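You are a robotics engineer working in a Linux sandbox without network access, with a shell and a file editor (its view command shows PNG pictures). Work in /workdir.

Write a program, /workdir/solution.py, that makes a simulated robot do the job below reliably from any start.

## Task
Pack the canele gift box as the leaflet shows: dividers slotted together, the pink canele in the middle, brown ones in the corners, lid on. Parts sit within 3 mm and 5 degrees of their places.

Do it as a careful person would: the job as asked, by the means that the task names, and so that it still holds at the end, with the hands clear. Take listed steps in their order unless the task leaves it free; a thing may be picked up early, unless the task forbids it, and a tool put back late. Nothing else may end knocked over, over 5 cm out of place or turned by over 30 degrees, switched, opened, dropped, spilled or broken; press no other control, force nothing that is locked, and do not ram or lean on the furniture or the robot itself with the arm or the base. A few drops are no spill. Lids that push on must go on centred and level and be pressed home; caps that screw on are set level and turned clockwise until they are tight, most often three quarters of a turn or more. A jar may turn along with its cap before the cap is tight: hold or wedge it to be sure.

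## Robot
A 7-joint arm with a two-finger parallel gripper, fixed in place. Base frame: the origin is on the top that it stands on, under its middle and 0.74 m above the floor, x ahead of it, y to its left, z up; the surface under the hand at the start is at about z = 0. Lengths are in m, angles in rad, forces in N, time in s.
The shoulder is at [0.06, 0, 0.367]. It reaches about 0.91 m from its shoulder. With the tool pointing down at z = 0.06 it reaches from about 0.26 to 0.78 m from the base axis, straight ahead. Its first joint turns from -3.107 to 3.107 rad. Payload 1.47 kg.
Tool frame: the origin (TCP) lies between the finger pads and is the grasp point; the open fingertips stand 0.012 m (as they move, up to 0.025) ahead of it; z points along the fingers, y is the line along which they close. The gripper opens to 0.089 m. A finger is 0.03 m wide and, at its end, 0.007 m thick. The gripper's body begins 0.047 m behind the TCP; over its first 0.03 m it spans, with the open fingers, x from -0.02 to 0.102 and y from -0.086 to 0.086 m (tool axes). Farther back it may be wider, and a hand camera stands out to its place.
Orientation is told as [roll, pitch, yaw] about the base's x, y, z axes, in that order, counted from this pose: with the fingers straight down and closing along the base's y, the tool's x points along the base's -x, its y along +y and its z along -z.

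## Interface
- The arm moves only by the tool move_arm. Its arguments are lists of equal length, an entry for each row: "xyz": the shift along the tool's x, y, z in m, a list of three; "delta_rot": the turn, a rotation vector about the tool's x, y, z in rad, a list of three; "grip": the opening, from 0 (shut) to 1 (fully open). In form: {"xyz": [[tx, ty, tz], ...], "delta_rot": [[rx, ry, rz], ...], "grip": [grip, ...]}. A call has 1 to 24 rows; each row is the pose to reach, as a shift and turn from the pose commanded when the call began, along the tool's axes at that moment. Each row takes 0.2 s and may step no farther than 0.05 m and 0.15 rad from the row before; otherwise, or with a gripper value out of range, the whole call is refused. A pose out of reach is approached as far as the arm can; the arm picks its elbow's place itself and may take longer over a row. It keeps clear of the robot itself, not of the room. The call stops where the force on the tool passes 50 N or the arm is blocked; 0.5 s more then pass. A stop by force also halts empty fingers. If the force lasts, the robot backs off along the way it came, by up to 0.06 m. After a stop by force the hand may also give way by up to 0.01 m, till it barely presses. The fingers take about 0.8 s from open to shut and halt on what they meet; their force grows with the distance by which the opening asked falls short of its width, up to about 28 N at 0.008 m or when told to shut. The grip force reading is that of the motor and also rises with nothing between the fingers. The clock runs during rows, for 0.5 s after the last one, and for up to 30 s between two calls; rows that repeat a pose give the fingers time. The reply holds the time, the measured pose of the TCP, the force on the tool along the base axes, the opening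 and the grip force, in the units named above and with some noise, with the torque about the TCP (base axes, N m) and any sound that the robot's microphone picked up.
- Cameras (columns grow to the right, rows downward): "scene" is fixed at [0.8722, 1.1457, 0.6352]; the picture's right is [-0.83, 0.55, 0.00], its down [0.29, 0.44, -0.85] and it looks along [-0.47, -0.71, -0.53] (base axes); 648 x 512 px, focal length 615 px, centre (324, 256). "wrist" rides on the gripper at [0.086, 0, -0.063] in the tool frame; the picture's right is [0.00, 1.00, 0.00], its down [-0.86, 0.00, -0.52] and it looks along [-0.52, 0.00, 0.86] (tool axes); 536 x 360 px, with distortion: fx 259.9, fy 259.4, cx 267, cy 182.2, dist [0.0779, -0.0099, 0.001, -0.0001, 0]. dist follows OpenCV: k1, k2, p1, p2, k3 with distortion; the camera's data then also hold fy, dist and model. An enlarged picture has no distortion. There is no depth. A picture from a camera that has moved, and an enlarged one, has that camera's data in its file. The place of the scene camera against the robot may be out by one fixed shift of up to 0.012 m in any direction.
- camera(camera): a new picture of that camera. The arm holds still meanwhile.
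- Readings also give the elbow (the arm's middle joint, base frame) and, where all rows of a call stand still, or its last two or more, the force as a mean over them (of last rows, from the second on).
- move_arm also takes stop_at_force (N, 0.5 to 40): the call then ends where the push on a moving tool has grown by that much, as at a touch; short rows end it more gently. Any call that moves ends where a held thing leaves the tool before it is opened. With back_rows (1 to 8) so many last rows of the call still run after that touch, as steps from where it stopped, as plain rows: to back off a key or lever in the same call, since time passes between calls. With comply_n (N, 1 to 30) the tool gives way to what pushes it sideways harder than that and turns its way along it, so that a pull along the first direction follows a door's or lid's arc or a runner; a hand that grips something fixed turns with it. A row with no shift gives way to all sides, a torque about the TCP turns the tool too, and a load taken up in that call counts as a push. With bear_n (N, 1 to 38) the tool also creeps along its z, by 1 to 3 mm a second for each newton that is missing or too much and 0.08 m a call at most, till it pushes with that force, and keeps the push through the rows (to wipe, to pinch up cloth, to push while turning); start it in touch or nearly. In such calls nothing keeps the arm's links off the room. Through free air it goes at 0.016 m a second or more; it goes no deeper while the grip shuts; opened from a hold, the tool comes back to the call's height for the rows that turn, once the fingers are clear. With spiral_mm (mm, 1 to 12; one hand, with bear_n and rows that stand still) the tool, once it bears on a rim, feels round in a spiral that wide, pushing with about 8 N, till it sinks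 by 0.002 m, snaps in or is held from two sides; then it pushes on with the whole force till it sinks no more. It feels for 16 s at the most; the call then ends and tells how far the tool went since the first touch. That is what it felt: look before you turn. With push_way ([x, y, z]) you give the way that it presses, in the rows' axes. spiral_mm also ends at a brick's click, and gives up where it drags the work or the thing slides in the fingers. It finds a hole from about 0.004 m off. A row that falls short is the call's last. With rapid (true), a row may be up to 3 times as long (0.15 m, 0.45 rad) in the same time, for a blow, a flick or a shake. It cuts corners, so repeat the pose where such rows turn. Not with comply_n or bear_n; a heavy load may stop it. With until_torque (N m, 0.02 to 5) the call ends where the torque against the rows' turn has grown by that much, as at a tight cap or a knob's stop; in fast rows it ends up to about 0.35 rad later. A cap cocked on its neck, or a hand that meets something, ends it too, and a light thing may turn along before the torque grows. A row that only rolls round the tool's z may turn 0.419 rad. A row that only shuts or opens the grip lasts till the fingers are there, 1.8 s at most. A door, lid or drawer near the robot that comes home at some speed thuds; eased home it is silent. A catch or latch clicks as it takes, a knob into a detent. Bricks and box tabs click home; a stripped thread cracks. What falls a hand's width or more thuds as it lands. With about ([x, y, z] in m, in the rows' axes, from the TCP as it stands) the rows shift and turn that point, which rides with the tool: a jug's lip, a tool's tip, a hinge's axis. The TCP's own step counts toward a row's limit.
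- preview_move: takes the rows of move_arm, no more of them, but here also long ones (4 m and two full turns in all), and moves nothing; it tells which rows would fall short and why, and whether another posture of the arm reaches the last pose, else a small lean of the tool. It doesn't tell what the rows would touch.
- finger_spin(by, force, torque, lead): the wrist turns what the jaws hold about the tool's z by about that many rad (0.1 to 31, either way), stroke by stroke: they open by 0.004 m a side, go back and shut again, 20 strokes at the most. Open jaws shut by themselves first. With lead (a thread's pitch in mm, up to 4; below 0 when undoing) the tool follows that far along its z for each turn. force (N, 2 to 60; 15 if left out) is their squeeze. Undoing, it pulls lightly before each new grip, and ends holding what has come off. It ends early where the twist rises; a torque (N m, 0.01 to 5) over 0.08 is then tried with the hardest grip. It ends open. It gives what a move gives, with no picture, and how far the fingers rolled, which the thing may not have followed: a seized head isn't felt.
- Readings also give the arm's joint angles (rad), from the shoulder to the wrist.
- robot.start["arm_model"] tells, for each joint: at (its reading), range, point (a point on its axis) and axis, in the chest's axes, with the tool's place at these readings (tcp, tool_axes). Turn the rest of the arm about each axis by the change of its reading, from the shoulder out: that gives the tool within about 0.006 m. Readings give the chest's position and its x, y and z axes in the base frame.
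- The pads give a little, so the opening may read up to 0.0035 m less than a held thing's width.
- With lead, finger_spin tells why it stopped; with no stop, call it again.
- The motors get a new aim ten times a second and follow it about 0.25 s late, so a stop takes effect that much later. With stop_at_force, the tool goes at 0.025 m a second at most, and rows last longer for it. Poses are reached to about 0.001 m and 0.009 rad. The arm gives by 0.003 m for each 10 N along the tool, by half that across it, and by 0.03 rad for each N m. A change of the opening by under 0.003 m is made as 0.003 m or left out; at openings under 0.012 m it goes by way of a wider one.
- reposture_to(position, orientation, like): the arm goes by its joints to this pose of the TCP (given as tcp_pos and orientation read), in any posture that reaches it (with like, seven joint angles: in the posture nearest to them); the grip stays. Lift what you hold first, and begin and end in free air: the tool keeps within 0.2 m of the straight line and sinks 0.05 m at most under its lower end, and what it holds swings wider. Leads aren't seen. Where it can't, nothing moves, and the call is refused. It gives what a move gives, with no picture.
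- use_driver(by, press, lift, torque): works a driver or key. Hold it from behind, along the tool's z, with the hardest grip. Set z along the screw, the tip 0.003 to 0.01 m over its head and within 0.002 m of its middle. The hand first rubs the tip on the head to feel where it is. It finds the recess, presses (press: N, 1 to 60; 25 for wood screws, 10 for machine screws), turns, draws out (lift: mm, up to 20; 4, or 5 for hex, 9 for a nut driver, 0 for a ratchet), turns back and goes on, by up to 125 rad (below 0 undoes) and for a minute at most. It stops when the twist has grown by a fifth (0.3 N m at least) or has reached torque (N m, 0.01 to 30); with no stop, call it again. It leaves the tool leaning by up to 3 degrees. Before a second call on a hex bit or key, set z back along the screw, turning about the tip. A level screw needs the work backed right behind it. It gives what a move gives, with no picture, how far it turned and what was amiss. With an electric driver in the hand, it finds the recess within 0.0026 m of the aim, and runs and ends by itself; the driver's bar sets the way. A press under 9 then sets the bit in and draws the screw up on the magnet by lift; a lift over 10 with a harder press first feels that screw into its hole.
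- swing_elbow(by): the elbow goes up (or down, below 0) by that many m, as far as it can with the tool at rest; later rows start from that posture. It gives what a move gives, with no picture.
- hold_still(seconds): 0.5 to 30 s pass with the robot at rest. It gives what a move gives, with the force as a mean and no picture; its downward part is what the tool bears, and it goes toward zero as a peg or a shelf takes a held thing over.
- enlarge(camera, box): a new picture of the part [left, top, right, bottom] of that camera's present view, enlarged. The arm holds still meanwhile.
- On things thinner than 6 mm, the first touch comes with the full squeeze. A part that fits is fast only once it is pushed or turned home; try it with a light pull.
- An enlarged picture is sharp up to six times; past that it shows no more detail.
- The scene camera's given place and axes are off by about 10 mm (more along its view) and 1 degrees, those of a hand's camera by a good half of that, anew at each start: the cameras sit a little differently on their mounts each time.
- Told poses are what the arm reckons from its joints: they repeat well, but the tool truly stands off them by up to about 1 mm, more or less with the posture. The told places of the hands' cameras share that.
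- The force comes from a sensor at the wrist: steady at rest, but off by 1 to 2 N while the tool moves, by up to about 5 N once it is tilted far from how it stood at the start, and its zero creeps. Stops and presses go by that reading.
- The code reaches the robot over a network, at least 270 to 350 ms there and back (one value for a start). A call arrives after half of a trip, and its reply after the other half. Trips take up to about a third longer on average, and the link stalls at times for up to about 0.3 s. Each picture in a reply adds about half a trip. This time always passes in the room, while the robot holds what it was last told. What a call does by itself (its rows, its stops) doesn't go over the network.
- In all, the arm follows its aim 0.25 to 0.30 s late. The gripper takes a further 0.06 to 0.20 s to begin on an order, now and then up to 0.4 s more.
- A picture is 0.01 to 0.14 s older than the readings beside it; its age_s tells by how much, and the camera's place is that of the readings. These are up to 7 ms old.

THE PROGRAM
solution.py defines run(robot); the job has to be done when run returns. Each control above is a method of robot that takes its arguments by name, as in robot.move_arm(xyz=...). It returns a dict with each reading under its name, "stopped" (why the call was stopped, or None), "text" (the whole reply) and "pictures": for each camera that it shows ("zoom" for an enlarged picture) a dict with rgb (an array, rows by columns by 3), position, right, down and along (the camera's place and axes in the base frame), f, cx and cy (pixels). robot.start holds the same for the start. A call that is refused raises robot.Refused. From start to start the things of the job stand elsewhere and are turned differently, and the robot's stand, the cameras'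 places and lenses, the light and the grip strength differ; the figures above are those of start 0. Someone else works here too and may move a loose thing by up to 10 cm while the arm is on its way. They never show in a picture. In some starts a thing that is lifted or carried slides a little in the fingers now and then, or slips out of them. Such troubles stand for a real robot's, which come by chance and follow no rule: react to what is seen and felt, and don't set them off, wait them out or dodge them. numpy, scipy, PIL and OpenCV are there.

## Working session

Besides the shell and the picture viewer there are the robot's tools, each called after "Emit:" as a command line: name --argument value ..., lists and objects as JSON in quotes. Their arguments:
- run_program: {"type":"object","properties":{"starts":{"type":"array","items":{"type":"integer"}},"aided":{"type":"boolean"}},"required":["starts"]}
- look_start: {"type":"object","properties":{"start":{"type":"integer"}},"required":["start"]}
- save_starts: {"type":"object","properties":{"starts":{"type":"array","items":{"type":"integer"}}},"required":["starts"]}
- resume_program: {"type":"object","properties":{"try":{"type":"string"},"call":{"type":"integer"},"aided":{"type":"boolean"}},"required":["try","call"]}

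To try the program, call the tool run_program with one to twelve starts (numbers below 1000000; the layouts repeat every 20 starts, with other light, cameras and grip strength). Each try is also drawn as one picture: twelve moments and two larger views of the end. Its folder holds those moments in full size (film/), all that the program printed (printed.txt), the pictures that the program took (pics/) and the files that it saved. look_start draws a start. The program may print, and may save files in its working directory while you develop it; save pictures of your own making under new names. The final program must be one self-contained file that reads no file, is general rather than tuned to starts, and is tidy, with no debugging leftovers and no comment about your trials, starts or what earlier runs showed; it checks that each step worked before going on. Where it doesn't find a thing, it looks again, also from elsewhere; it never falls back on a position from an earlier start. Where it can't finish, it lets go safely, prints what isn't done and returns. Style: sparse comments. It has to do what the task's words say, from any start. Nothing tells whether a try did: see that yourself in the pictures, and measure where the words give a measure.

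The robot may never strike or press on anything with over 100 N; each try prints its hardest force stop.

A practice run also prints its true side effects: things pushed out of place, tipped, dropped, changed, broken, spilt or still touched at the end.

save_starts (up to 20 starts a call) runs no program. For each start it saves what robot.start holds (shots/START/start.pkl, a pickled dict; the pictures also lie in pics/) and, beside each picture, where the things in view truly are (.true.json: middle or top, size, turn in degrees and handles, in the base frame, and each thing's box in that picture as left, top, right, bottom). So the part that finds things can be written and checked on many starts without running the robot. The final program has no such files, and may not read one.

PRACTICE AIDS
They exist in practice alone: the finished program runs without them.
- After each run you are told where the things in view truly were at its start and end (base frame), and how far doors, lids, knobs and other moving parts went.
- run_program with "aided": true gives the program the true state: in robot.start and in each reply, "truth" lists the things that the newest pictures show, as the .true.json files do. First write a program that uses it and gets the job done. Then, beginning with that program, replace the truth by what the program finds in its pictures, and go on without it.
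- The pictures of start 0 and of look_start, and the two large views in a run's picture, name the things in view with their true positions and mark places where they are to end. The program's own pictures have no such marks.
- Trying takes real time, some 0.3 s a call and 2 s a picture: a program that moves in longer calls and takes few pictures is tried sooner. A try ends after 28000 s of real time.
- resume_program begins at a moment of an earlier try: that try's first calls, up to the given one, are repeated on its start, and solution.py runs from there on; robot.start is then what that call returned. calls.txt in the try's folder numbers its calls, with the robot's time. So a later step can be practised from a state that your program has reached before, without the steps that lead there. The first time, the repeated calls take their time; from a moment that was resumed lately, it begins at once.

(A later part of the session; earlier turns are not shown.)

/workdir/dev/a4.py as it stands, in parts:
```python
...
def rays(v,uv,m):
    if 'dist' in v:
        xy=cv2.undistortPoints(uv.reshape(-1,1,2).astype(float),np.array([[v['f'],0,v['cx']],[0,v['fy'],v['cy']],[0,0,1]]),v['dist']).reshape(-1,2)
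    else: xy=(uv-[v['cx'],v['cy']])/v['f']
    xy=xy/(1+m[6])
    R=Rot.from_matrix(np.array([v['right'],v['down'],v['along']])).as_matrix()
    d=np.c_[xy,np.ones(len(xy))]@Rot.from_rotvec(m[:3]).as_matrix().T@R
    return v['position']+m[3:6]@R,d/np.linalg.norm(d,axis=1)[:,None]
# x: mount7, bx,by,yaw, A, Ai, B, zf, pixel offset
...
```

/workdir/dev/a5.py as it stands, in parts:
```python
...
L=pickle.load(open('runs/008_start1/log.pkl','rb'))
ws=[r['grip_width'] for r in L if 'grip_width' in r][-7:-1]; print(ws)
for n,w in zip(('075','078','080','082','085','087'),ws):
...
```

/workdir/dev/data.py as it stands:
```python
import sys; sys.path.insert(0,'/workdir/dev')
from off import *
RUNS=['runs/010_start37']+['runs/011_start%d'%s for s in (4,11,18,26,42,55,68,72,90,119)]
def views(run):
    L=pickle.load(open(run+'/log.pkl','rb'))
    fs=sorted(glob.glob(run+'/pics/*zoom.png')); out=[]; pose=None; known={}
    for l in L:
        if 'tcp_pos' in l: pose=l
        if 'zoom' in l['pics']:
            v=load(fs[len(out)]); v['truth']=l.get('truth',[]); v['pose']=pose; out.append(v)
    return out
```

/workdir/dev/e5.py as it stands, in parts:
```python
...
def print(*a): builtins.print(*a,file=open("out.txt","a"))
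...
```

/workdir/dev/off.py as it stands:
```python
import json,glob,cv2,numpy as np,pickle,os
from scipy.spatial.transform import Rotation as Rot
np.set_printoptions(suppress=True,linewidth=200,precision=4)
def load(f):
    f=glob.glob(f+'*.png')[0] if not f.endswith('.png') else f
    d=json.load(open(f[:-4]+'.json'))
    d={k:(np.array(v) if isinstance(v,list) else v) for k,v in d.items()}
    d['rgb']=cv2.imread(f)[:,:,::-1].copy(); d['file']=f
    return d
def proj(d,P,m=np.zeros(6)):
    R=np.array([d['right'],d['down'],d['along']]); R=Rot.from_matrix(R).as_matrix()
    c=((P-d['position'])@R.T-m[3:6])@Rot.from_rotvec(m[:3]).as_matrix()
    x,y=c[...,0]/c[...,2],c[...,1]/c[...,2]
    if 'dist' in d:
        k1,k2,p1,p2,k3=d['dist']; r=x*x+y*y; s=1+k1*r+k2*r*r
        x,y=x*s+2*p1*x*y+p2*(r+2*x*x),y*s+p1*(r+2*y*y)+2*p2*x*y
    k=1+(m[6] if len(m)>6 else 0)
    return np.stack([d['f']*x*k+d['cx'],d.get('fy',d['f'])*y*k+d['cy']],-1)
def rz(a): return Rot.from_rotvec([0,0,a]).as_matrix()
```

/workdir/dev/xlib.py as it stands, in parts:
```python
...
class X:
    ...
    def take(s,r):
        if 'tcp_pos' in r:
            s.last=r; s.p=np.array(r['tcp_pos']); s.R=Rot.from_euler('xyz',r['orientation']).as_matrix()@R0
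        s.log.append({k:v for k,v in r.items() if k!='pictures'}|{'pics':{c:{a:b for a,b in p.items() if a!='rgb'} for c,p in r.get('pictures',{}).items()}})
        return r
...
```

View /workdir/m2.png

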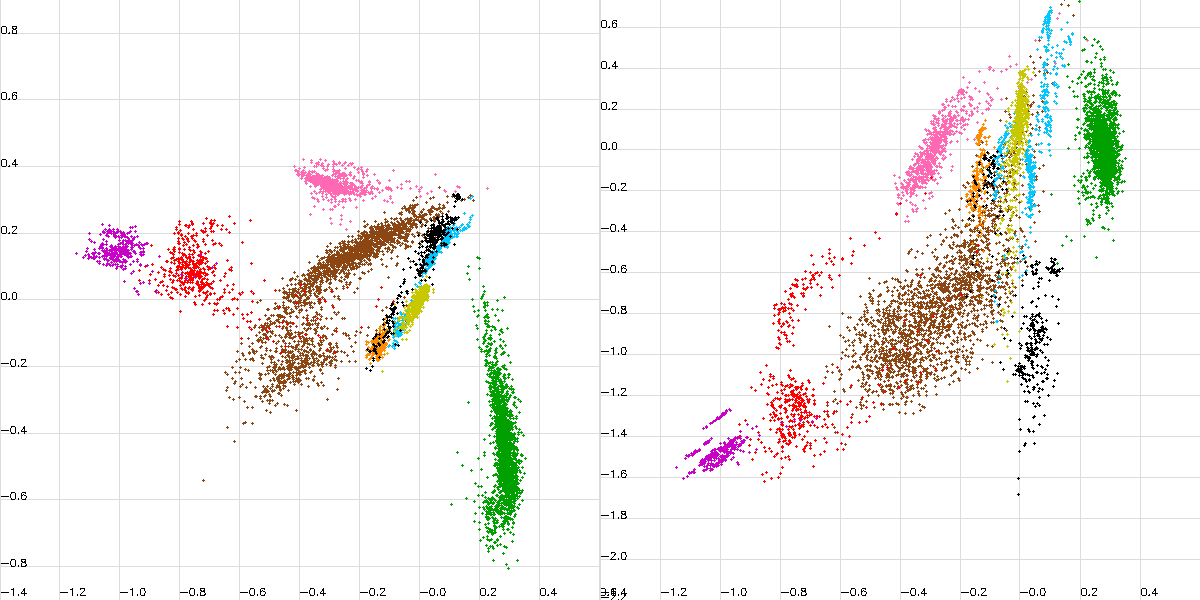

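```bash
mkdir -p /workdir/src && cd /workdir && cat > src/a_vision.py <<'E'
"""Packs the canele gift box: dividers, caneles, lid.

Things are found in the wrist camera's pictures, first by a coarse search for their colours and
then by fitting their edges. Poses are 4x4 matrices with the origin under the thing's middle.
"""
from collections import namedtuple

import cv2
import numpy as np
from scipy.ndimage import gaussian_filter1d, map_coordinates
from scipy.spatial.transform import Rotation

MM = 0.001
QUARTER = np.pi / 2

BOX_BASE, BOX_OUTER, BOX_INNER = 0.093, 0.086, 0.081  # half widths
BOX_FLOOR, BOX_RIM = 0.006, 0.032
CELL = 0.055
DIVIDER_HALF, DIVIDER_THICK, DIVIDER_HIGH = 0.0802, 0.003, 0.026
CANELE_HIGH = 0.037
CANELE_PROFILE = ((0.0190, 0.0008), (0.0168, 0.0325), (0.0140, 0.0365))  # radius, height
LID_HALF, LID_TOP, RIBBON_HALF = 0.092, 0.049, 0.0055
STAND_TOP = 0.010  # of the caneles' board and the dividers' rack


# ---------------------------------------------------------------- geometry

def frame(xyz=(0, 0, 0), turn=(0, 0, 0)):
    pose = np.eye(4)
    pose[:3, :3] = Rotation.from_rotvec(turn).as_matrix()
    pose[:3, 3] = xyz
    return pose


def upright(x, y, z=0.0, yaw=0.0):
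    return frame((x, y, z), (0, 0, yaw))


def apply(pose, points):
    return np.asarray(points) @ pose[:3, :3].T + pose[:3, 3]


def between(first, second):
    return np.linalg.inv(first) @ second


def turn_of(pose):
    return Rotation.from_matrix(pose[:3, :3]).as_rotvec()


def yaw_of(pose):
    return np.arctan2(pose[1, 0], pose[0, 0])


def tilt_of(pose):
    return np.arccos(np.clip(pose[2, 2], -1, 1))


def apart(first, second):
    return np.linalg.norm(first[:2, 3] - second[:2, 3])


def wrap(angle, period=2 * np.pi):
    return (angle + period / 2) % period - period / 2


def heading(angle):
    return np.array([np.cos(angle), np.sin(angle), 0.0])


def ramp(value, low, high):
    return np.clip((value - low) / (high - low), 0, 1)


def corners(xs, ys, zs):
    return np.array([(x, y, z) for x in xs for y in ys for z in zs], float)


def ring(radius, z, count):
    return np.array([radius * heading(a) + (0, 0, z) for a in np.arange(count) * 2 * np.pi / count])


def four_ways(points):
    return np.vstack([apply(upright(0, 0, 0, k * QUARTER), points) for k in range(4)])


# ---------------------------------------------------------------- pictures

class Lens:
    """What is learnt about the wrist camera: its true mount and the colour of pale wood in it."""

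    def __init__(self):
        self.mount = np.eye(4)
        self.tint = np.array([-0.18, -0.34])


class View:
    """An undistorted picture, as maps of how much each pixel looks like each material."""

    def __init__(self, picture, lens):
        self.lens = lens
        self.told = np.eye(4)
        axes = np.array([picture["right"], picture["down"], picture["along"]]).T
        self.told[:3, :3] = Rotation.from_matrix(axes).as_matrix()
        self.told[:3, 3] = picture["position"]
        self.focal = picture["f"]
        self.centre = np.array([picture["cx"], picture["cy"]])
        logs = np.log(cv2.GaussianBlur(picture["rgb"].astype(np.float32), (0, 0), 0.6) + 5)
        self.chroma = np.diff(logs, axis=2)
        self.light = logs[..., 1]
        self.hidden = np.zeros(self.light.shape, np.uint8)
        self.classify()

    def classify(self):
        a, b = np.moveaxis(self.chroma - self.lens.tint.astype(np.float32), 2, 0)
        wood = (abs(a + 0.07) < 0.15) & (abs(b - a) < 0.1)
        light = self.light - np.median(self.light[wood] if wood.mean() > 0.02 else self.light)
        rosy = b - a
        red = ramp(-a, 0.45, 0.7) * ramp(rosy, 0.35, 0.6)
        self.maps = {
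            "light": light / 0.3,
            "wood": np.clip(a / 0.15, -1.6, 0.6),
            "pale": ramp(a, -0.12, -0.03) * ramp(-abs(rosy), -0.25, -0.12) * ramp(-b, -0.2, -0.1),
            "white": ramp(b + 0.25 * light, 0.06, 0.3) * ramp(-abs(rosy - 0.1), -0.35, -0.2),
            "red": ramp(-a, 0.25, 0.7) * ramp(rosy, 0.25, 0.65) * ramp(-light, 0.1, 0.4),
            "green": ramp(-rosy, 0.08, 0.5),
            "pink": ramp(rosy, 0.1, 0.5) * ramp(light, -0.75, -0.4) * (1 - red),
            "brown": ramp(rosy, 0.03, 0.22) * ramp(-light, 0.15, 0.6) * ramp(-a, -0.06, 0.02) * (1 - red),
        }

    @property
    def camera(self):
        return self.told @ self.lens.mount

    def project(self, points, pose=np.eye(4)):
        local = apply(between(self.camera, pose), points)
        depth = np.maximum(local[..., 2], 0.01)
        return self.centre + self.focal * local[..., :2] / depth[..., None], depth

    def hide(self, points, pose):
        outline = cv2.convexHull(self.project(points, pose)[0].round().astype(np.int32))
        cv2.fillConvexPoly(self.hidden, outline, 1)

    def sample(self, image, pixels):
        """Values at these pixels, NaN where they are hidden or out of the picture."""
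        where = np.moveaxis(pixels[..., ::-1], -1, 0)
        values = map_coordinates(image, where, order=1, cval=np.nan)
        values[map_coordinates(self.hidden, where, order=0) > 0] = np.nan
        return values

    def share(self, colour, points, pose):
        values = self.sample(self.maps[colour], self.project(points, pose)[0])
        return np.nan if np.isnan(values).all() else np.nanmean(values)


# ---------------------------------------------------------------- models
# An edge is (start, end, a point on its brighter side, map). A probe is (map, points, weight).

Model = namedtuple("Model", "edges probes piece yaws grid least")


def silhouette(points, eye, colour):
    rays = points - eye
    middle = points.mean(0)
    axes = np.linalg.svd([middle - eye])[2]
    flat = rays @ axes[1:].T / (rays @ axes[0])[:, None]
    hull = points[cv2.convexHull(flat.astype(np.float32), returnPoints=False).ravel()]
    return [(start, end, middle, colour) for start, end in zip(hull, np.roll(hull, -1, 0))]


def box_edges(eye):
    edges = []
    for k in range(4):
        side = upright(0, 0, 0, k * QUARTER)
        out = eye @ side[:3, 0]

        def slope(corner):
            return (corner[0] - out) / (eye[2] - corner[1])

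        def line(corner, half, inside, colour):
            x, z = corner
            edges.append((*apply(side, [(x, -half, z), (x, half, z), (x + inside, 0, z)]), colour))

        outer = [(BOX_OUTER - MM, BOX_RIM), (BOX_OUTER, BOX_RIM - MM),
                 (BOX_BASE, BOX_FLOOR - MM / 2), (BOX_BASE, MM / 2)]
        line(max(outer, key=slope), 0.078, -0.01, "wood")
        if out > BOX_INNER:
            inner = [(BOX_INNER + MM, BOX_RIM), (BOX_INNER, BOX_RIM - MM)]
            line(min(inner, key=slope), 0.066, 0.01, "light")
    return edges


def box_model():
    def square(half, z):
        return four_ways(corners([half], np.linspace(-0.07, 0.07, 6), [z]))

    rim = square(0.0835, BOX_RIM)
    probes = [("pale", rim, 0.5), ("pale", square(0.088, 0.003), 0.3), ("pale", square(0.104, 0.016), -0.5),
              ("light", rim, 0.4), ("light", square(0.077, BOX_RIM), -0.4)]
    return Model(box_edges, probes, 0.012, np.radians(np.arange(0, 90, 3)), 2 * MM, 0.5)


def divider_model(colour):
    half = DIVIDER_THICK / 2
    points = np.vstack([corners((-x, x), (-half, half), (z, DIVIDER_HIGH - z))
                        for x, z in ((DIVIDER_HALF, 0.0015), (DIVIDER_HALF - 0.0015, 0.0))])
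    along = np.linspace(-0.076, 0.076, 12)
    probes = [(colour, corners(along, [0], [DIVIDER_HIGH - MM]), 0.7),
              (colour, corners(along[::2], [0], [0.012]), 0.3),
              (colour, corners(along[1::2], (-0.006, 0.006), [DIVIDER_HIGH]), -0.5),
              (colour, corners((-0.086, 0.086), [0], [DIVIDER_HIGH]), -0.3)]
    return Model(lambda eye: silhouette(points, eye, colour), probes, 0.008,
                 np.radians(np.arange(0, 180, 1.5)), 1.5 * MM, 0.4)


def canele_model(colour):
    points = np.vstack([ring(radius, z, 24) for radius, z in CANELE_PROFILE])
    probes = [(colour, ring(0.012, z, 8), 0.33) for z in (0.008, 0.018, 0.030)]
    probes.append((colour, ring(0.034, 0.018, 12), -0.7))
    return Model(lambda eye: silhouette(points, eye, colour), probes, 0.005, [0.0], 2 * MM, 0.45)


def lid_edges(eye):
    edges = silhouette(corners((-LID_HALF, LID_HALF), (-LID_HALF, LID_HALF), (0, LID_TOP - MM / 2)), eye, "wood")
    w, z = RIBBON_HALF, LID_TOP
    for k in range(4):
        a, b, c, d, inside = apply(upright(0, 0, 0, k * QUARTER), [
            (0.03, -w, z), (LID_HALF, -w, z), (LID_HALF, w, z), (0.03, w, z), (0.06, 0, z)])
        edges += [(a, b, inside, "red"), (b, c, inside, "red"), (c, d, inside, "red")]
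    return edges


def lid_model():
    along = (0.03, 0.05, 0.07, 0.085)
    probes = [("red", four_ways(corners(along, [0], [LID_TOP])), 0.7),
              ("pale", four_ways(corners(along[::2], (-0.015, 0.015), [LID_TOP])), 0.3),
              ("red", four_ways(corners(along[::2], (-0.012, 0.012), [LID_TOP])), -0.7)]
    return Model(lid_edges, probes, 0.012, np.radians(np.arange(0, 90, 3)), 3 * MM, 0.45)


BOX, LID = box_model(), lid_model()
DIVIDERS = {colour: divider_model(colour) for colour in ("white", "red")}
CANELES = {colour: canele_model(colour) for colour in ("pink", "green", "brown")}


# ---------------------------------------------------------------- search and fit

def scan(view, model, centre, span, z=0.0, most=6):
    """Upright poses within span of centre whose colours match the model, the best first."""
    pad = int(max(np.hypot(*points[:, :2].T).max() for _, points, _ in model.probes) / model.grid) + 2
    half = int(span / model.grid)
    size = 2 * half + 1
    steps = np.arange(-half - pad, half + pad + 1) * model.grid
    x, y = np.meshgrid(centre[0] + steps, centre[1] + steps, indexing="ij")
    layers = []
    for colour, points, weight in model.probes:
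        pixels = view.project(np.dstack([x, y, np.full(x.shape, z + points[0, 2])]))[0]
        layer = view.sample(view.maps[colour], pixels)
        layers.append(np.nan_to_num(layer) * np.float32(weight / len(points)))
    best, best_yaw = np.full((size, size), -9.0), np.zeros((size, size))
    for yaw in model.yaws:
        score = np.zeros((size, size), np.float32)
        for layer, (_, points, _) in zip(layers, model.probes):
            for i, j, _ in pad + np.rint(apply(upright(0, 0, 0, yaw), points) / model.grid).astype(int):
                score += layer[i:i + size, j:j + size]
        best_yaw[score > best] = yaw
        best = np.maximum(best, score)
    x, y = x[pad:-pad, pad:-pad], y[pad:-pad, pad:-pad]
    found = []
    while len(found) < most and best.max() > model.least:
        at = np.unravel_index(best.argmax(), best.shape)
        found.append(upright(x[at], y[at], z, best_yaw[at]))
        found_scores.append(best.max())
        best[np.hypot(x - x[at], y - y[at]) < 0.028] = -9
    return found


found_scores = []


def trace(view, model, pose, reach):
    """For the visible pieces of the model's edges: the point, and the pixel and normal of the edge near it."""
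    pieces, colours = [], []
    for start, end, inside, colour in model.edges(between(pose, view.camera)[:3, 3]):
        count = max(1, round(np.linalg.norm(end - start) / model.piece))
        step = (end - start) / count
        pieces += [(start + (i + 0.15) * step, start + (i + 0.85) * step, inside) for i in range(count)]
        colours += [colour] * count
    pieces, colours = np.array(pieces), np.array(colours)
    pixels, depth = view.project(pieces, pose)
    middle, along = pixels[:, :2].mean(1), pixels[:, 1] - pixels[:, 0]
    length = np.linalg.norm(along, axis=1) + 1e-9
    normal = along[:, ::-1] * (1, -1) / length[:, None]
    normal *= np.sign(((middle - pixels[:, 2]) * normal).sum(1))[:, None]
    scale = view.focal / depth[:, :2].mean(1)
    blur = max(reach / 8, 0.8 / np.median(scale))
    offsets = np.linspace(-1, 1, 61) * (reach + blur)
    grid = (middle[:, None, None] + along[:, None, None] * np.linspace(-0.5, 0.5, 7)[:, None]
            + (normal * scale[:, None])[:, None, None] * offsets[:, None, None])
    profile = np.zeros(grid.shape[:2])
    for colour in set(colours):
        profile[colours == colour] = view.sample(view.maps[colour], grid[colours == colour]).mean(2)
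    visible = ~np.isnan(profile[:, 22:39]).any(1) & (length > 0.4 * MM * scale)
    width = blur / (offsets[1] - offsets[0])
    drop = np.nan_to_num(-2.5 * width * gaussian_filter1d(profile, width, axis=1, order=1, mode="nearest", truncate=2.5))
    peaks = (drop[:, 1:-1] > drop[:, :-2]) & (drop[:, 1:-1] >= drop[:, 2:]) & (drop[:, 1:-1] > 0.12)
    at = 1 + (peaks * drop[:, 1:-1] / (1 + (offsets[1:-1] / reach) ** 2)).argmax(1)
    left, top, right = (drop[np.arange(len(at)), at + k] for k in (-1, 0, 1))
    shift = offsets[at] + (offsets[1] - offsets[0]) * (right - left) / np.maximum(2 * (2 * top - left - right), 1e-9)
    keep = visible & peaks.any(1)
    edge = middle + normal * (shift * scale)[:, None]
    return pieces[keep, :2].mean(1), edge[keep], (normal / scale[:, None])[keep], visible.sum()


Fit = namedtuple("Fit", "pose match count doubt")


def fit(views, model, guess, freedom, reaches=(6 * MM, 3 * MM, 1.5 * MM), tolerance=0.6 * MM, calibrate=False):
    """Fits the model's edges. freedom: how far the guess may be out along and about its own axes."""
    lens = views[0].lens
    mount = lens.mount
    spread = np.r_[freedom, [4 * MM] * 3 + [0.01] * 3 if calibrate else [0] * 6]
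    free = np.flatnonzero(spread)

    def settle(x):
        full = np.zeros(12)
        full[free] = x * spread[free]
        lens.mount = mount @ frame(full[6:9], full[9:]) if calibrate else mount
        return guess @ frame(full[:3], full[3:6])

    def errors(x):
        pose = settle(x)
        return np.concatenate([((view.project(points, pose)[0] - edge) * normal).sum(1)
                               for view, (points, edge, normal, _) in zip(views, traces)])

    x = np.zeros(len(free))
    for reach in reaches:
        traces = [trace(view, model, settle(x), reach) for view in views]
        for noise in np.linspace(reach / 2, max(reach / 5, tolerance / 2), 5):
            error = errors(x)
            slopes = np.array([errors(x + step) - error for step in np.eye(len(x)) * 1e-3]) / 1e-3
            weighted = slopes / (noise ** 2 + error ** 2 * (1 + (error / (3 * noise)) ** 2))
            certainty = weighted @ slopes.T + np.eye(len(x))
            x = x - np.linalg.solve(certainty, weighted @ error + x)
    good = int((abs(errors(x)) < tolerance).sum())
    doubt = np.zeros(12)
    doubt[free] = np.sqrt(np.diag(np.linalg.inv(certainty))) * spread[free]
    return Fit(settle(x), good / max(1, sum(t[3] for t in traces)), good, doubt[:6])


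def finger_points(opening, side):
    tip = np.interp(opening, (0.018, 0.036, 0.053, 0.071, 0.089), (0.024, 0.023, 0.021, 0.017, 0.011))
    inner = opening / 2 - MM
    return np.vstack([corners((-0.017, 0.017), (side * inner, side * (inner + 0.013)), [tip + 2 * MM]),
                      corners((-0.02, 0.02), (side * inner, side * (inner + 0.022)), [tip - 0.04]),
                      corners((-0.02, 0.02), (side * inner, side * (inner + 0.045)), [-0.04])])
E
cat > dev/t.py <<'E'
import sys,time; sys.path.insert(0,'/workdir/dev'); sys.path.insert(0,'/workdir/src')
from data import *
from a_vision import *
import a_vision
def hand_of(r):
    T=np.eye(4); T[:3,:3]=Rot.from_euler('xyz',r['orientation']).as_matrix()@np.diag([-1.,1,-1]); T[:3,3]=r['tcp_pos']; return T
def mk(v,lens):
    w=View(v,lens); w.rgb=v['rgb']; w.truth=v.get('truth',[])
    if 'pose' in v:
        w.hand=hand_of(v['pose'])
        for s in (-1,1): w.hide(finger_points(v['pose']['grip_width'],s),w.hand)
    return w
def draw(w,model=None,pose=None,reach=0.0015,img=None):
    im=np.ascontiguousarray(w.rgb[:,:,::-1]) if img is None else img
    im=im.copy()
    cs,_=cv2.findContours(w.hidden,cv2.RETR_LIST,cv2.CHAIN_APPROX_SIMPLE); cv2.drawContours(im,cs,-1,(255,255,0),1)
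    if model is not None:
        for a,b,_,c in model.edges(between(pose,w.camera)[:3,3]):
            p=w.project(np.array([a,b]),pose)[0]; cv2.line(im,tuple((p[0]*16).astype(int)),tuple((p[1]*16).astype(int)),(255,0,0),1,cv2.LINE_AA,4)
        P,e,n,_=trace(w,model,pose,reach)
        for q in e: cv2.circle(im,tuple((q*16).astype(int)),24,(0,255,0),-1,cv2.LINE_AA,4)
    return im
def grid(ims,cols,out,scale=1):
    ims=list(ims)
    while len(ims)%cols: ims.append(np.zeros_like(ims[0]))
    m=np.vstack([np.hstack(ims[i:i+cols]) for i in range(0,len(ims),cols)])
    cv2.imwrite(out,cv2.resize(m,None,fx=scale,fy=scale,interpolation=cv2.INTER_AREA))
def show(T): return np.r_[T[:3,3]*1000,np.degrees(yaw_of(T)),np.degrees(tilt_of(T))].round(1)
def tru(w,name): return [t for t in w.truth if t['name']==name]
FLAT=(0.005,0.005,0,0,0,0.05)
E
cat > dev/t1.py <<'E'
from t import *
ims=[]
for run in RUNS:
    lens=Lens(); V=[mk(v,lens) for v in views(run)[:5]]
    t0=time.time(); a_vision.found_scores.clear()
    c=scan(V[0],BOX,V[0].hand[:2,3],0.3); sc=np.round(a_vision.found_scores,2)
    fs=[fit([V[0]],BOX,p,FLAT,tolerance=0.0015) for p in c[:3]]
    t=tru(V[0],'paulownia box')[0]
    print(run[9:],t['centre'],t['yaw'],show(fs[0].pose),sc,[round(f.match,2) for f in fs],round(time.time()-t0,1))
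    P=[]
    for w in V[1:]:
        c=scan(w,BOX,fs[0].pose[:2,3],0.12)
        f=fit([w],BOX,c[0],FLAT,tolerance=0.0015); P.append(f.pose)
    t=tru(V[4],'paulownia box')[0]
    use=[w for w,p in zip(V[1:],P) if apart(p,P[-1])<0.015]
    g=P[-1].copy(); g[:3,3]=np.mean([p[:3,3] for p in P if apart(p,P[-1])<0.015],0)
    f=fit(use,BOX,g,FLAT,reaches=(.008,.005,.003,.0015,.0015),calibrate=True)
    print('    ',len(use),t['centre'],t['yaw'],show(f.pose),round(f.match,2),f.count,(f.doubt*1000).round(2),'mount',(lens.mount[:3,3]*1000).round(1),(turn_of(lens.mount)*1000).round(1))
    pickle.dump((lens.mount,f.pose),open(run+'/mount.pkl','wb'))
    if run[-2:] in ('t4','68','90'): ims+=[draw(w,BOX,f.pose) for w in V[1:5]]
grid(ims,4,'m1.png',0.8)
E
cd /workdir && PYTHONPATH=dev python dev/t1.py
```

```text
Traceback (most recent call last):
  File "/workdir/dev/t1.py", line 1, in <module>
    from t import *
  File "/workdir/dev/t.py", line 2, in <module>
    from data import *
  File "/workdir/dev/data.py", line 2, in <module>
    from off import *
  File "/workdir/dev/off.py", line 1, in <module>
    import json,glob,cv2,numpy as np,pickle,os
ModuleNotFoundError: No module named 'cv2'
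```

```bash
cd /workdir && python dev/t1.py
```

```text
start37 [0.409, 0.326, 0.016] 97.0 [406.9 330.8   0.    7.3   0. ] [1.5  0.86 0.82 0.79 0.78 0.73] [np.float64(1.0), np.float64(0.18), np.float64(0.48)] 0.2
     4 [0.409, 0.326, 0.016] 97.0 [409.1 326.6   0.    7.4   0. ] 1.0 227 [0.04 0.04 0.   0.   0.   5.75] mount [ 1.   1.3 -1.5] [8.1 7.7 3.5]
start4 [0.483, 0.333, 0.016] 82.0 [481.  341.4   0.   81.6   0. ] [0.8  0.67 0.62 0.62 0.6  0.59] [np.float64(0.59), np.float64(0.16), np.float64(0.26)] 0.2
     2 [0.483, 0.333, 0.016] 82.0 [478.3 340.    0.   81.9   0. ] 0.94 110 [3.05 3.09 0.   0.   0.   6.86] mount [ -1.7   6.7 -13.5] [-14.5  -2.3  -4.9]
start11 [0.402, 0.385, 0.016] 95.0 [398.7 386.9   0.    4.6   0. ] [1.6  0.84 0.79 0.79 0.76 0.75] [np.float64(1.0), np.float64(0.22), np.float64(0.52)] 0.1
     4 [0.402, 0.385, 0.016] 95.0 [402.4 386.1   0.    4.9   0. ] 0.99 225 [0.04 0.04 0.   0.   0.   5.32] mount [-2.8 -2.5 -2.8] [ 1.3 10.5 -0.6]
start18 [0.285, 0.379, 0.016] 77.0 [279.3 381.    0.   77.1   0. ] [1.56 0.82 0.78 0.75 0.72 0.71] [np.float64(1.0), np.float64(0.52), np.float64(0.52)] 0.1
     4 [0.285, 0.379, 0.016] 77.0 [284.7 378.8   0.   77.2   0. ] 0.98 222 [0.04 0.04 0.   0.   0.   5.99] mount [ 0.7 -3.3 -4.2] [ 2.   4.4 -1.4]
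start26 [0.368, -0.415, 0.016] -1.0 [ 369.  -419.6    0.    -0.9    0. ] [1.63 1.05 0.79 0.78 0.76 0.74] [np.float64(1.0), np.float64(0.52), np.float64(0.52)] 0.2
     4 [0.368, -0.415, 0.016] -1.0 [ 367.6 -416.3    0.    -0.7    0. ] 1.0 214 [0.04 0.04 0.   0.   0.   5.67] mount [-1.2 -0.1  2.5] [-5.4  8.5  0.6]
start42 [0.405, 0.371, 0.016] 90.0 [400.1 371.3   0.   -0.6   0. ] [0.78 0.78 0.74 0.67 0.63 0.63] [np.float64(0.59), np.float64(0.29), np.float64(0.44)] 0.1
     4 [0.405, 0.371, 0.016] 90.0 [403.9 369.8   0.   -0.3   0. ] 0.97 227 [0.04 0.04 0.   0.   0.   5.81] mount [  1.4  -0.7 -10.3] [-5.6 -3.6 -8.8]
start55 [0.383, 0.386, 0.016] 3.0 [384.4 382.8   0.    2.6   0. ] [1.02 0.71 0.65 0.62 0.6  0.6 ] [np.float64(1.0), np.float64(0.16), np.float64(0.46)] 0.2
     4 [0.383, 0.386, 0.016] 3.0 [383.  385.6   0.    2.7   0. ] 0.96 220 [0.05 0.04 0.   0.   0.   5.87] mount [-1.7  1.7 -3. ] [-4.6 -1.2 -4.3]
start68 [0.463, 0.316, 0.016] 91.0 [462.2 313.5   0.    1.5   0. ] [1.35 0.95 0.82 0.71 0.71 0.71] [np.float64(0.62), np.float64(0.35), np.float64(0.32)] 0.1Traceback (most recent call last):
  File "/workdir/dev/t1.py", line 13, in <module>
    f=fit([w],BOX,c[0],FLAT,tolerance=0.0015); P.append(f.pose)
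                  ~^^^
IndexError: list index out of range
```

```bash
cd /workdir && cat > dev/t1b.py <<'E'
from t import *
ims=[]
for run in [RUNS[i] for i in (1,5,7)]:
    lens=Lens(); V=[mk(v,lens) for v in views(run)[:5]]
    for w in V[:4]:
        t=tru(w,'paulownia box')[0]; p=upright(*t['centre'][:2],0,np.radians(t['yaw']))
        a_vision.found_scores.clear(); c=scan(w,BOX,p[:2,3],0.12)
        print(run[9:],t['centre'],[show(q) for q in c[:2]],np.round(a_vision.found_scores,2))
        f=fit([w],BOX,p,FLAT,tolerance=0.0015,reaches=(.01,.006,.003,.0015)); print('   ',show(f.pose),f.match)
        ims.append(draw(w,BOX,f.pose))
grid(ims,4,'m1.png',0.8)
E
python dev/t1b.py
```

```text
start4 [0.483, 0.333, 0.016] [array([481., 343.,   0.,  81.,   0.]), array([485., 379.,   0.,  81.,   0.])] [0.81 0.59 0.58 0.56 0.52 0.51]
    [479.7 332.8   0.   81.6   0. ] 0.5873015873015873
start4 [0.483, 0.333, 0.016] [array([495., 333.,   0.,  81.,   0.]), array([423., 341.,   0.,   0.,   0.])] [0.79 0.6  0.52 0.51]
    [481.  335.4   0.   81.8   0. ] 0.5873015873015873
start4 [0.483, 0.333, 0.016] [array([485., 345.,   0.,  81.,   0.]), array([479., 303.,   0.,  84.,   0.])] [0.96 0.72 0.64 0.63 0.6  0.53]
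    [480.1 329.5   0.   81.8   0. ] 0.74
start4 [0.483, 0.333, 0.016] [array([473., 331.,   0.,  81.,   0.]), array([577., 263.,   0.,  12.,   0.])] [0.74 0.62 0.62 0.58 0.57 0.52]
    [484.9 329.8   0.   81.9   0. ] 0.5873015873015873
start42 [0.405, 0.371, 0.016] [array([405., 371.,   0.,   0.,   0.]), array([357., 371.,   0.,   0.,   0.])] [0.75 0.67 0.57 0.56 0.55 0.54]
    [400.1 371.3   0.   89.4   0. ] 0.5873015873015873
start42 [0.405, 0.371, 0.016] [array([411., 375.,   0.,   0.,   0.]), array([411., 403.,   0.,   0.,   0.])] [0.84 0.69 0.65 0.57 0.55 0.5 ]
    [407.3 373.6   0.   89.3   0. ] 0.5873015873015873
start42 [0.405, 0.371, 0.016] [array([401., 377.,   0.,   0.,   0.]), array([401., 345.,   0.,   0.,   0.])] [0.87 0.74 0.61 0.57 0.55 0.51]
    [400.  374.2   0.   89.3   0. ] 0.74
start42 [0.405, 0.371, 0.016] [array([413., 377.,   0.,   0.,   0.]), array([357., 377.,   0.,   0.,   0.])] [0.84 0.71 0.65 0.52 0.52 0.51]
    [407.2 366.    0.   89.5   0. ] 0.5873015873015873
start68 [0.463, 0.316, 0.016] [array([463., 314.,   0.,   3.,   0.]), array([463., 282.,   0.,   0.,   0.])] [1.37 0.95 0.71 0.71 0.71 0.7 ]
    [462.1 318.2   0.   91.4   0. ] 0.6031746031746031
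start68 [0.463, 0.316, 0.016] [array([463., 318.,   0.,   0.,   0.]), array([465., 350.,   0.,   0.,   0.])] [1.08 0.74 0.71 0.62 0.55]
    [460.5 316.8   0.   91.5   0. ] 0.5873015873015873
start68 [0.463, 0.316, 0.016] [array([465., 312.,   0.,   0.,   0.]), array([465., 282.,   0.,   3.,   0.])] [1.06 0.76 0.58 0.58 0.57 0.56]
    [462.3 319.4   0.   91.4   0. ] 0.78
start68 [0.463, 0.316, 0.016] [array([465., 314.,   0.,   0.,   0.]), array([465., 284.,   0.,   0.,   0.])] [1.06 0.93 0.64 0.62 0.61 0.51]
    [459.8 313.1   0.   91.4   0. ] 0.6507936507936508
```

View /workdir/m1.png

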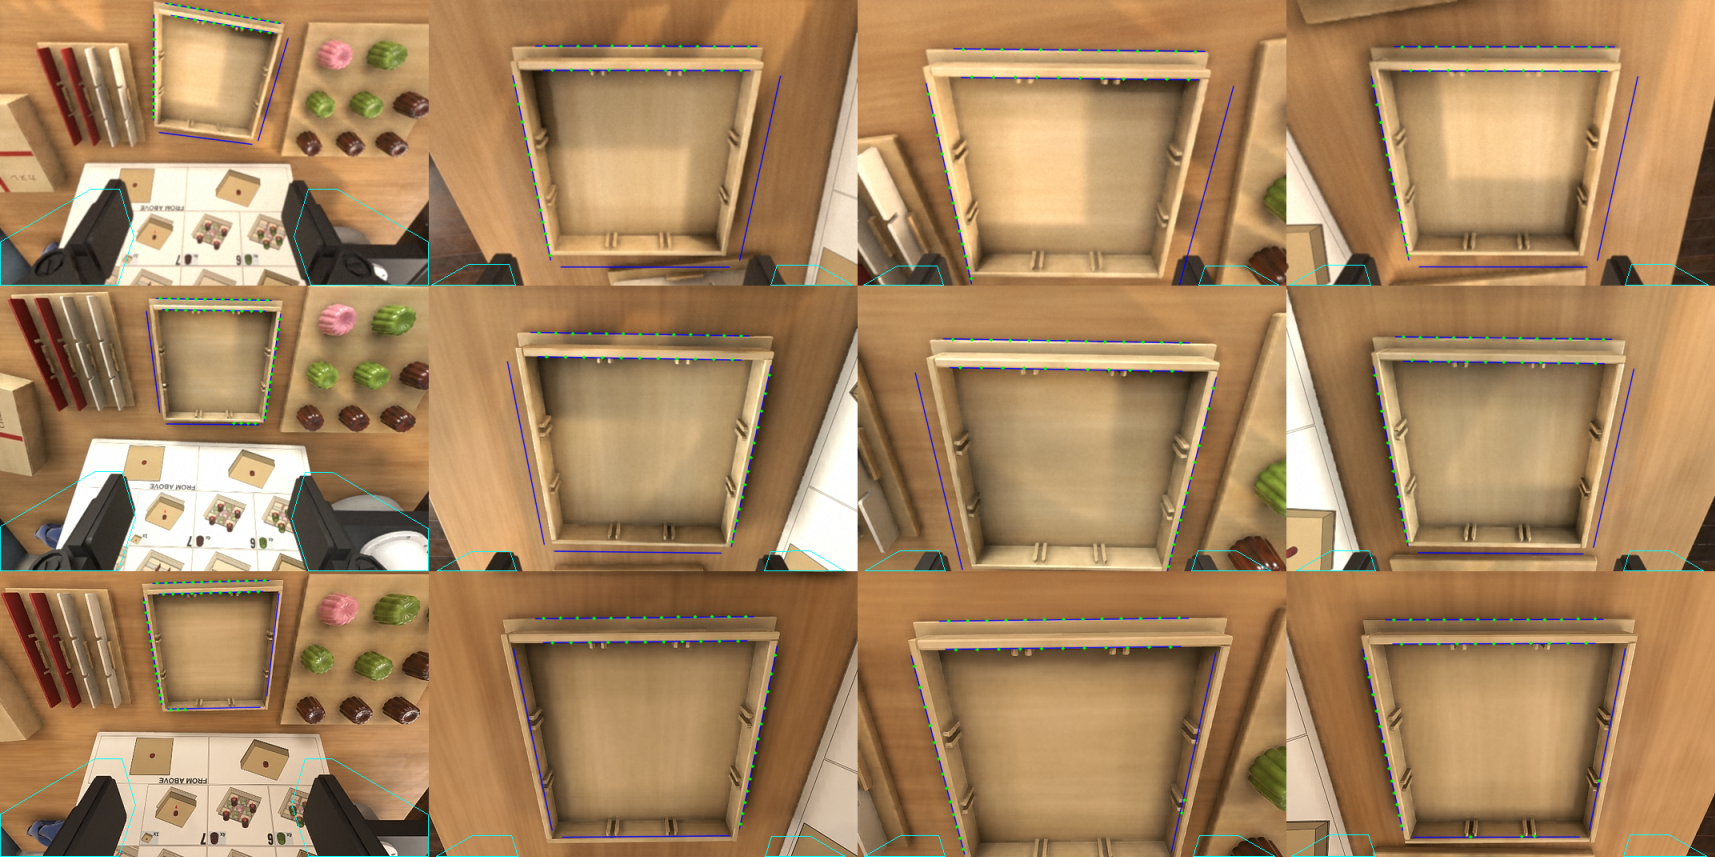

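```bash
cd /workdir && python - <<'E'
s=open('src/a_vision.py').read()
s=s.replace("[4 * MM] * 3 + [0.01] * 3 if calibrate else [0] * 6","MOUNT_PLAY if calibrate else [0] * 6")
s=s.replace('''STAND_TOP = 0.010  # of the caneles' board and the dividers' rack
''','''STAND_TOP = 0.010  # of the caneles' board and the dividers' rack
MOUNT_PLAY = (0.004, 0.004, 0.008, 0.01, 0.01, 0.01)

# How far a guessed pose may be out, along and about its own axes
STANDING = (0.005, 0.005, 0, 0, 0, 0.05)
ROUGH = (0.01, 0.01, 0.01, 0.01, 0.01, 0.05)
''')
s=s.replace('''            "light": light / 0.3,
''','''            "light": light / 0.3,
            "ridge": np.clip((light - cv2.GaussianBlur(light, (0, 0), self.focal / 60)) / 0.15, -1, 1),
''')
s=s.replace('''    probes = [("pale", rim, 0.5), ("pale", square(0.088, 0.003), 0.3), ("pale", square(0.104, 0.016), -0.5),
              ("light", rim, 0.4), ("light", square(0.077, BOX_RIM), -0.4)]''','''    probes = [("pale", rim, 0.4), ("pale", square(0.104, 0.016), -0.4),
              ("ridge", rim, 0.5), ("ridge", square(0.076, BOX_RIM), -0.3)]''')
s=s.replace("np.radians(np.arange(0, 90, 3)), 2 * MM, 0.5)","np.radians(np.arange(0, 90, 3)), 2 * MM, 0.35)")
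s=s.replace('''def finger_points(''','''def recognise(view, model, centre, span, freedom, levels=(0.0,), tolerance=MM, most=3):
    """Fits of all that looks like the model near centre, the best first."""
    fits = [fit([view], model, guess, freedom, tolerance=tolerance)
            for z in levels for guess in scan(view, model, centre, span, z, most)]
    return sorted(fits, key=lambda found: -found.count * found.match)


def calibrate(views, poses):
    """Finds the camera's mount from views of the box and the box's pose as each of them gave it."""
    lens = views[0].lens
    rows = np.vstack([np.c_[np.eye(3)[:, :2], -view.camera[:3, :3]] for view in views])
    x, y, *shift = np.linalg.lstsq(rows, np.concatenate([pose[:3, 3] for pose in poses]), rcond=None)[0]
    lens.mount = lens.mount @ frame(shift)
    box = fit(views, BOX, upright(x, y, 0, yaw_of(poses[-1])), STANDING, (0.006, 0.004, 0.002, 0.0015), with_mount=True).pose
    return box, min(fit([view], BOX, box, (1e-5,) * 6, (0.0015,)).match for view in views)


def finger_points(''')
s=s.replace("tolerance=0.6 * MM, calibrate=False)","tolerance=0.6 * MM, with_mount=False)").replace("MOUNT_PLAY if calibrate","MOUNT_PLAY if with_mount").replace("full[9:]) if calibrate","full[9:]) if with_mount")
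open('src/a_vision.py','w').write(s)
E
cat > dev/t1.py <<'E'
from t import *
for run in RUNS:
    lens=Lens(); V=[mk(v,lens) for v in views(run)[:5]]
    t0=time.time(); a_vision.found_scores.clear()
    fs=recognise(V[0],BOX,V[0].hand[:2,3],0.3,ROUGH,(-0.012,0,0.012)); sc=np.round(a_vision.found_scores,2)
    t=tru(V[0],'paulownia box')[0]
    print(run[9:],t['centre'],t['yaw'],show(fs[0].pose),sc,[round(float(f.match),2) for f in fs],round(time.time()-t0,1))
    P=[]
    for w in V[1:]:
        f=recognise(w,BOX,fs[0].pose[:2,3],0.12,ROUGH,(-0.012,0,0.012))
        P.append(f[0].pose if f and f[0].match>0.6 else None)
    t=tru(V[4],'paulownia box')[0]
    use=[i for i in range(4) if P[i] is not None and apart(P[i],fs[0].pose)<0.025]
    box,m=calibrate([V[i+1] for i in use],[P[i] for i in use])
    print('    ',use,t['centre'],t['yaw'],show(box),round(m,2),'mount',(lens.mount[:3,3]*1000).round(1),(turn_of(lens.mount)*1000).round(1))
    w=V[2]; uv=w.project(corners(np.linspace(-.05,.05,9),np.linspace(-.05,.05,9),[0.006]),box)[0].astype(int)
    lens.tint=np.median(w.chroma[uv[:,1],uv[:,0]],0); print('     tint',lens.tint)
    pickle.dump((lens.mount,lens.tint,box),open(run+'/mount.pkl','wb'))
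E
python dev/t1.py
```

```text
start37 [0.409, 0.326, 0.016] 97.0 [406.8 330.8  -0.8   7.3   0.4] [0.88 0.47 0.43 0.97 0.47 0.44 0.42 0.39 0.38] [1.0, 1.0, 1.0, 0.49, 0.35, 0.33, 0.28, 0.3, 0.19] 0.4
     [0, 1, 2, 3] [0.409, 0.326, 0.016] 97.0 [409.1 326.6   0.    7.3   0. ] 1.0 mount [ 1.   1.3 -1.5] [8.  7.4 4.1]
     tint [-0.1516 -0.309 ]
start4 [0.483, 0.333, 0.016] 82.0 [480.7 336.6 -16.   81.5   0.9] [0.79 0.46 0.44 0.51 0.45 0.38 0.61 0.41 0.39] [1.0, 0.59, 0.59, 0.63, 0.35, 0.27, 0.14, 0.11, 0.05] 0.4
     [0, 1, 2] [0.483, 0.333, 0.016] 82.0 [483.1 332.6   0.   81.6   0. ] 1.0 mount [  4.8   1.8 -16.7] [-14.1  -2.3   1.4]
     tint [-0.185  -0.3177]
start11 [0.402, 0.385, 0.016] 95.0 [398.7 386.9  -0.4   4.6   0.5] [0.83 0.46 0.43 0.96 0.48 0.47 0.4  0.39 0.36] [1.0, 1.0, 0.53, 0.41, 0.4, 0.39, 0.33, 0.32, 0.02] 0.4
     [0, 1, 2, 3] [0.402, 0.385, 0.016] 95.0 [402.4 386.1   0.    4.9   0. ] 0.97 mount [-2.8 -2.5 -2.8] [ 1.2 10.5 -0.6]
     tint [-0.1701 -0.3395]
start18 [0.285, 0.379, 0.016] 77.0 [279.1 381.   -1.1  77.2   0.6] [0.87 0.44 0.4  0.99 0.47 0.45 0.44 0.43 0.4 ] [1.0, 1.0, 0.62, 0.55, 0.58, 0.43, 0.4, 0.14, 0.13] 0.4
     [0, 1, 2, 3] [0.285, 0.379, 0.016] 77.0 [284.7 378.8   0.   77.2   0. ] 0.9 mount [ 0.7 -3.4 -4.2] [ 1.9  4.2 -1.2]
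     tint [-0.2009 -0.3875]
start26 [0.368, -0.415, 0.016] -1.0 [ 369.  -419.9    1.6   -0.9    0.5] [0.9  0.54 0.46 0.99 0.61 0.52 0.43 0.43 0.42] [1.0, 1.0, 0.52, 0.49, 0.46, 0.37, 0.23, 0.15, 0.12] 0.4
     [0, 1, 2, 3] [0.368, -0.415, 0.016] -1.0 [ 367.6 -416.3    0.    -0.7    0. ] 1.0 mount [-1.2 -0.   2.5] [-5.4  8.4  0.6]
     tint [-0.1684 -0.3004]
start42 [0.405, 0.371, 0.016] 90.0 [400.2 369.   -8.   -0.6   1. ] [0.94 0.6  0.52 0.42 0.41 0.4  0.61 0.5  0.46] [1.0, 1.0, 0.59, 0.49, 0.35, 0.33, 0.21, 0.17, 0.09] 0.4
     [0, 1, 2, 3] [0.405, 0.371, 0.016] 90.0 [403.9 369.8   0.   -0.3   0. ] 0.92 mount [  1.4  -0.7 -10.3] [-5.6 -3.6 -8.8]
     tint [-0.1604 -0.3139]
start55 [0.383, 0.386, 0.016] 3.0 [384.2 382.8  -2.4   2.4   0.8] [0.92 0.57 0.52 0.72 0.44 0.4  0.42 0.35] [1.0, 1.0, 0.67, 0.44, 0.44, 0.43, 0.49, 0.24] 0.3
     [0, 1, 2] [0.383, 0.386, 0.016] 3.0 [383.  385.6   0.    2.5   0. ] 0.98 mount [-1.6  1.6 -2.9] [-5.  -2.1 -1.6]
     tint [-0.2402 -0.3517]
start68 [0.463, 0.316, 0.016] 91.0 [462.1 315.8   8.3   1.4   0.2] [0.65 0.53 0.41 0.9  0.63 0.5  0.65 0.5  0.45] [1.0, 1.0, 0.62, 0.52, 0.52, 0.37, 0.3, 0.3, 0.3] 0.4
     [0, 1, 2] [0.551, 0.326, 0.016] 92.0 [463.7 315.1   0.    1.3   0. ] 1.0 mount [-0.3 -2.9  6.5] [8.7 2.2 3.8]
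     tint [-0.2163 -0.3735]
start72 [0.455, 0.332, 0.016] 81.0 [457.3 334.8  -5.3  81.    0.8] [1.05 0.49 0.48 0.71 0.43 0.41 0.54 0.4 ] [0.98, 0.98, 0.57, 0.62, 0.4, 0.37, 0.3, 0.18] 0.3
     [0, 1, 2] [0.539, 0.308, 0.016] 81.0 [454.2 333.2   0.   81.    0. ] 1.0 mount [ 5.3  4.1 -3.6] [ -4.7 -10.4  -2.8]
     tint [-0.1831 -0.3555]
start90 [0.462, 0.313, 0.016] 95.0 [456.8 305.3  -6.1   6.    0.6] [1.06 0.53 0.52 0.81 0.42 0.41 0.56 0.4  0.39] [1.0, 1.0, 0.59, 0.54, 0.51, 0.41, 0.33, 0.28, 0.08] 0.4
     [0, 1, 2, 3] [0.462, 0.313, 0.016] 95.0 [462.2 312.7   0.    5.3   0. ] 0.94 mount [-5.4 -0.1 -8.5] [ 3.3 -9.   9.6]
     tint [-0.1652 -0.3876]
start119 [0.326, 0.382, 0.016] 99.0 [329.2 381.8   3.6   9.    0.5] [0.79 0.51 0.43 1.06 0.5  0.49 0.6  0.41 0.39] [1.0, 1.0, 1.0, 0.53, 0.59, 0.38, 0.31, 0.17, 0.13] 0.4
     [0, 1, 2, 3] [0.326, 0.382, 0.016] 99.0 [326.1 381.3   0.    8.9   0. ] 1.0 mount [ 0.9 -1.8  4.3] [-7.2 -2.2  0.2]
     tint [-0.1986 -0.3334]
```

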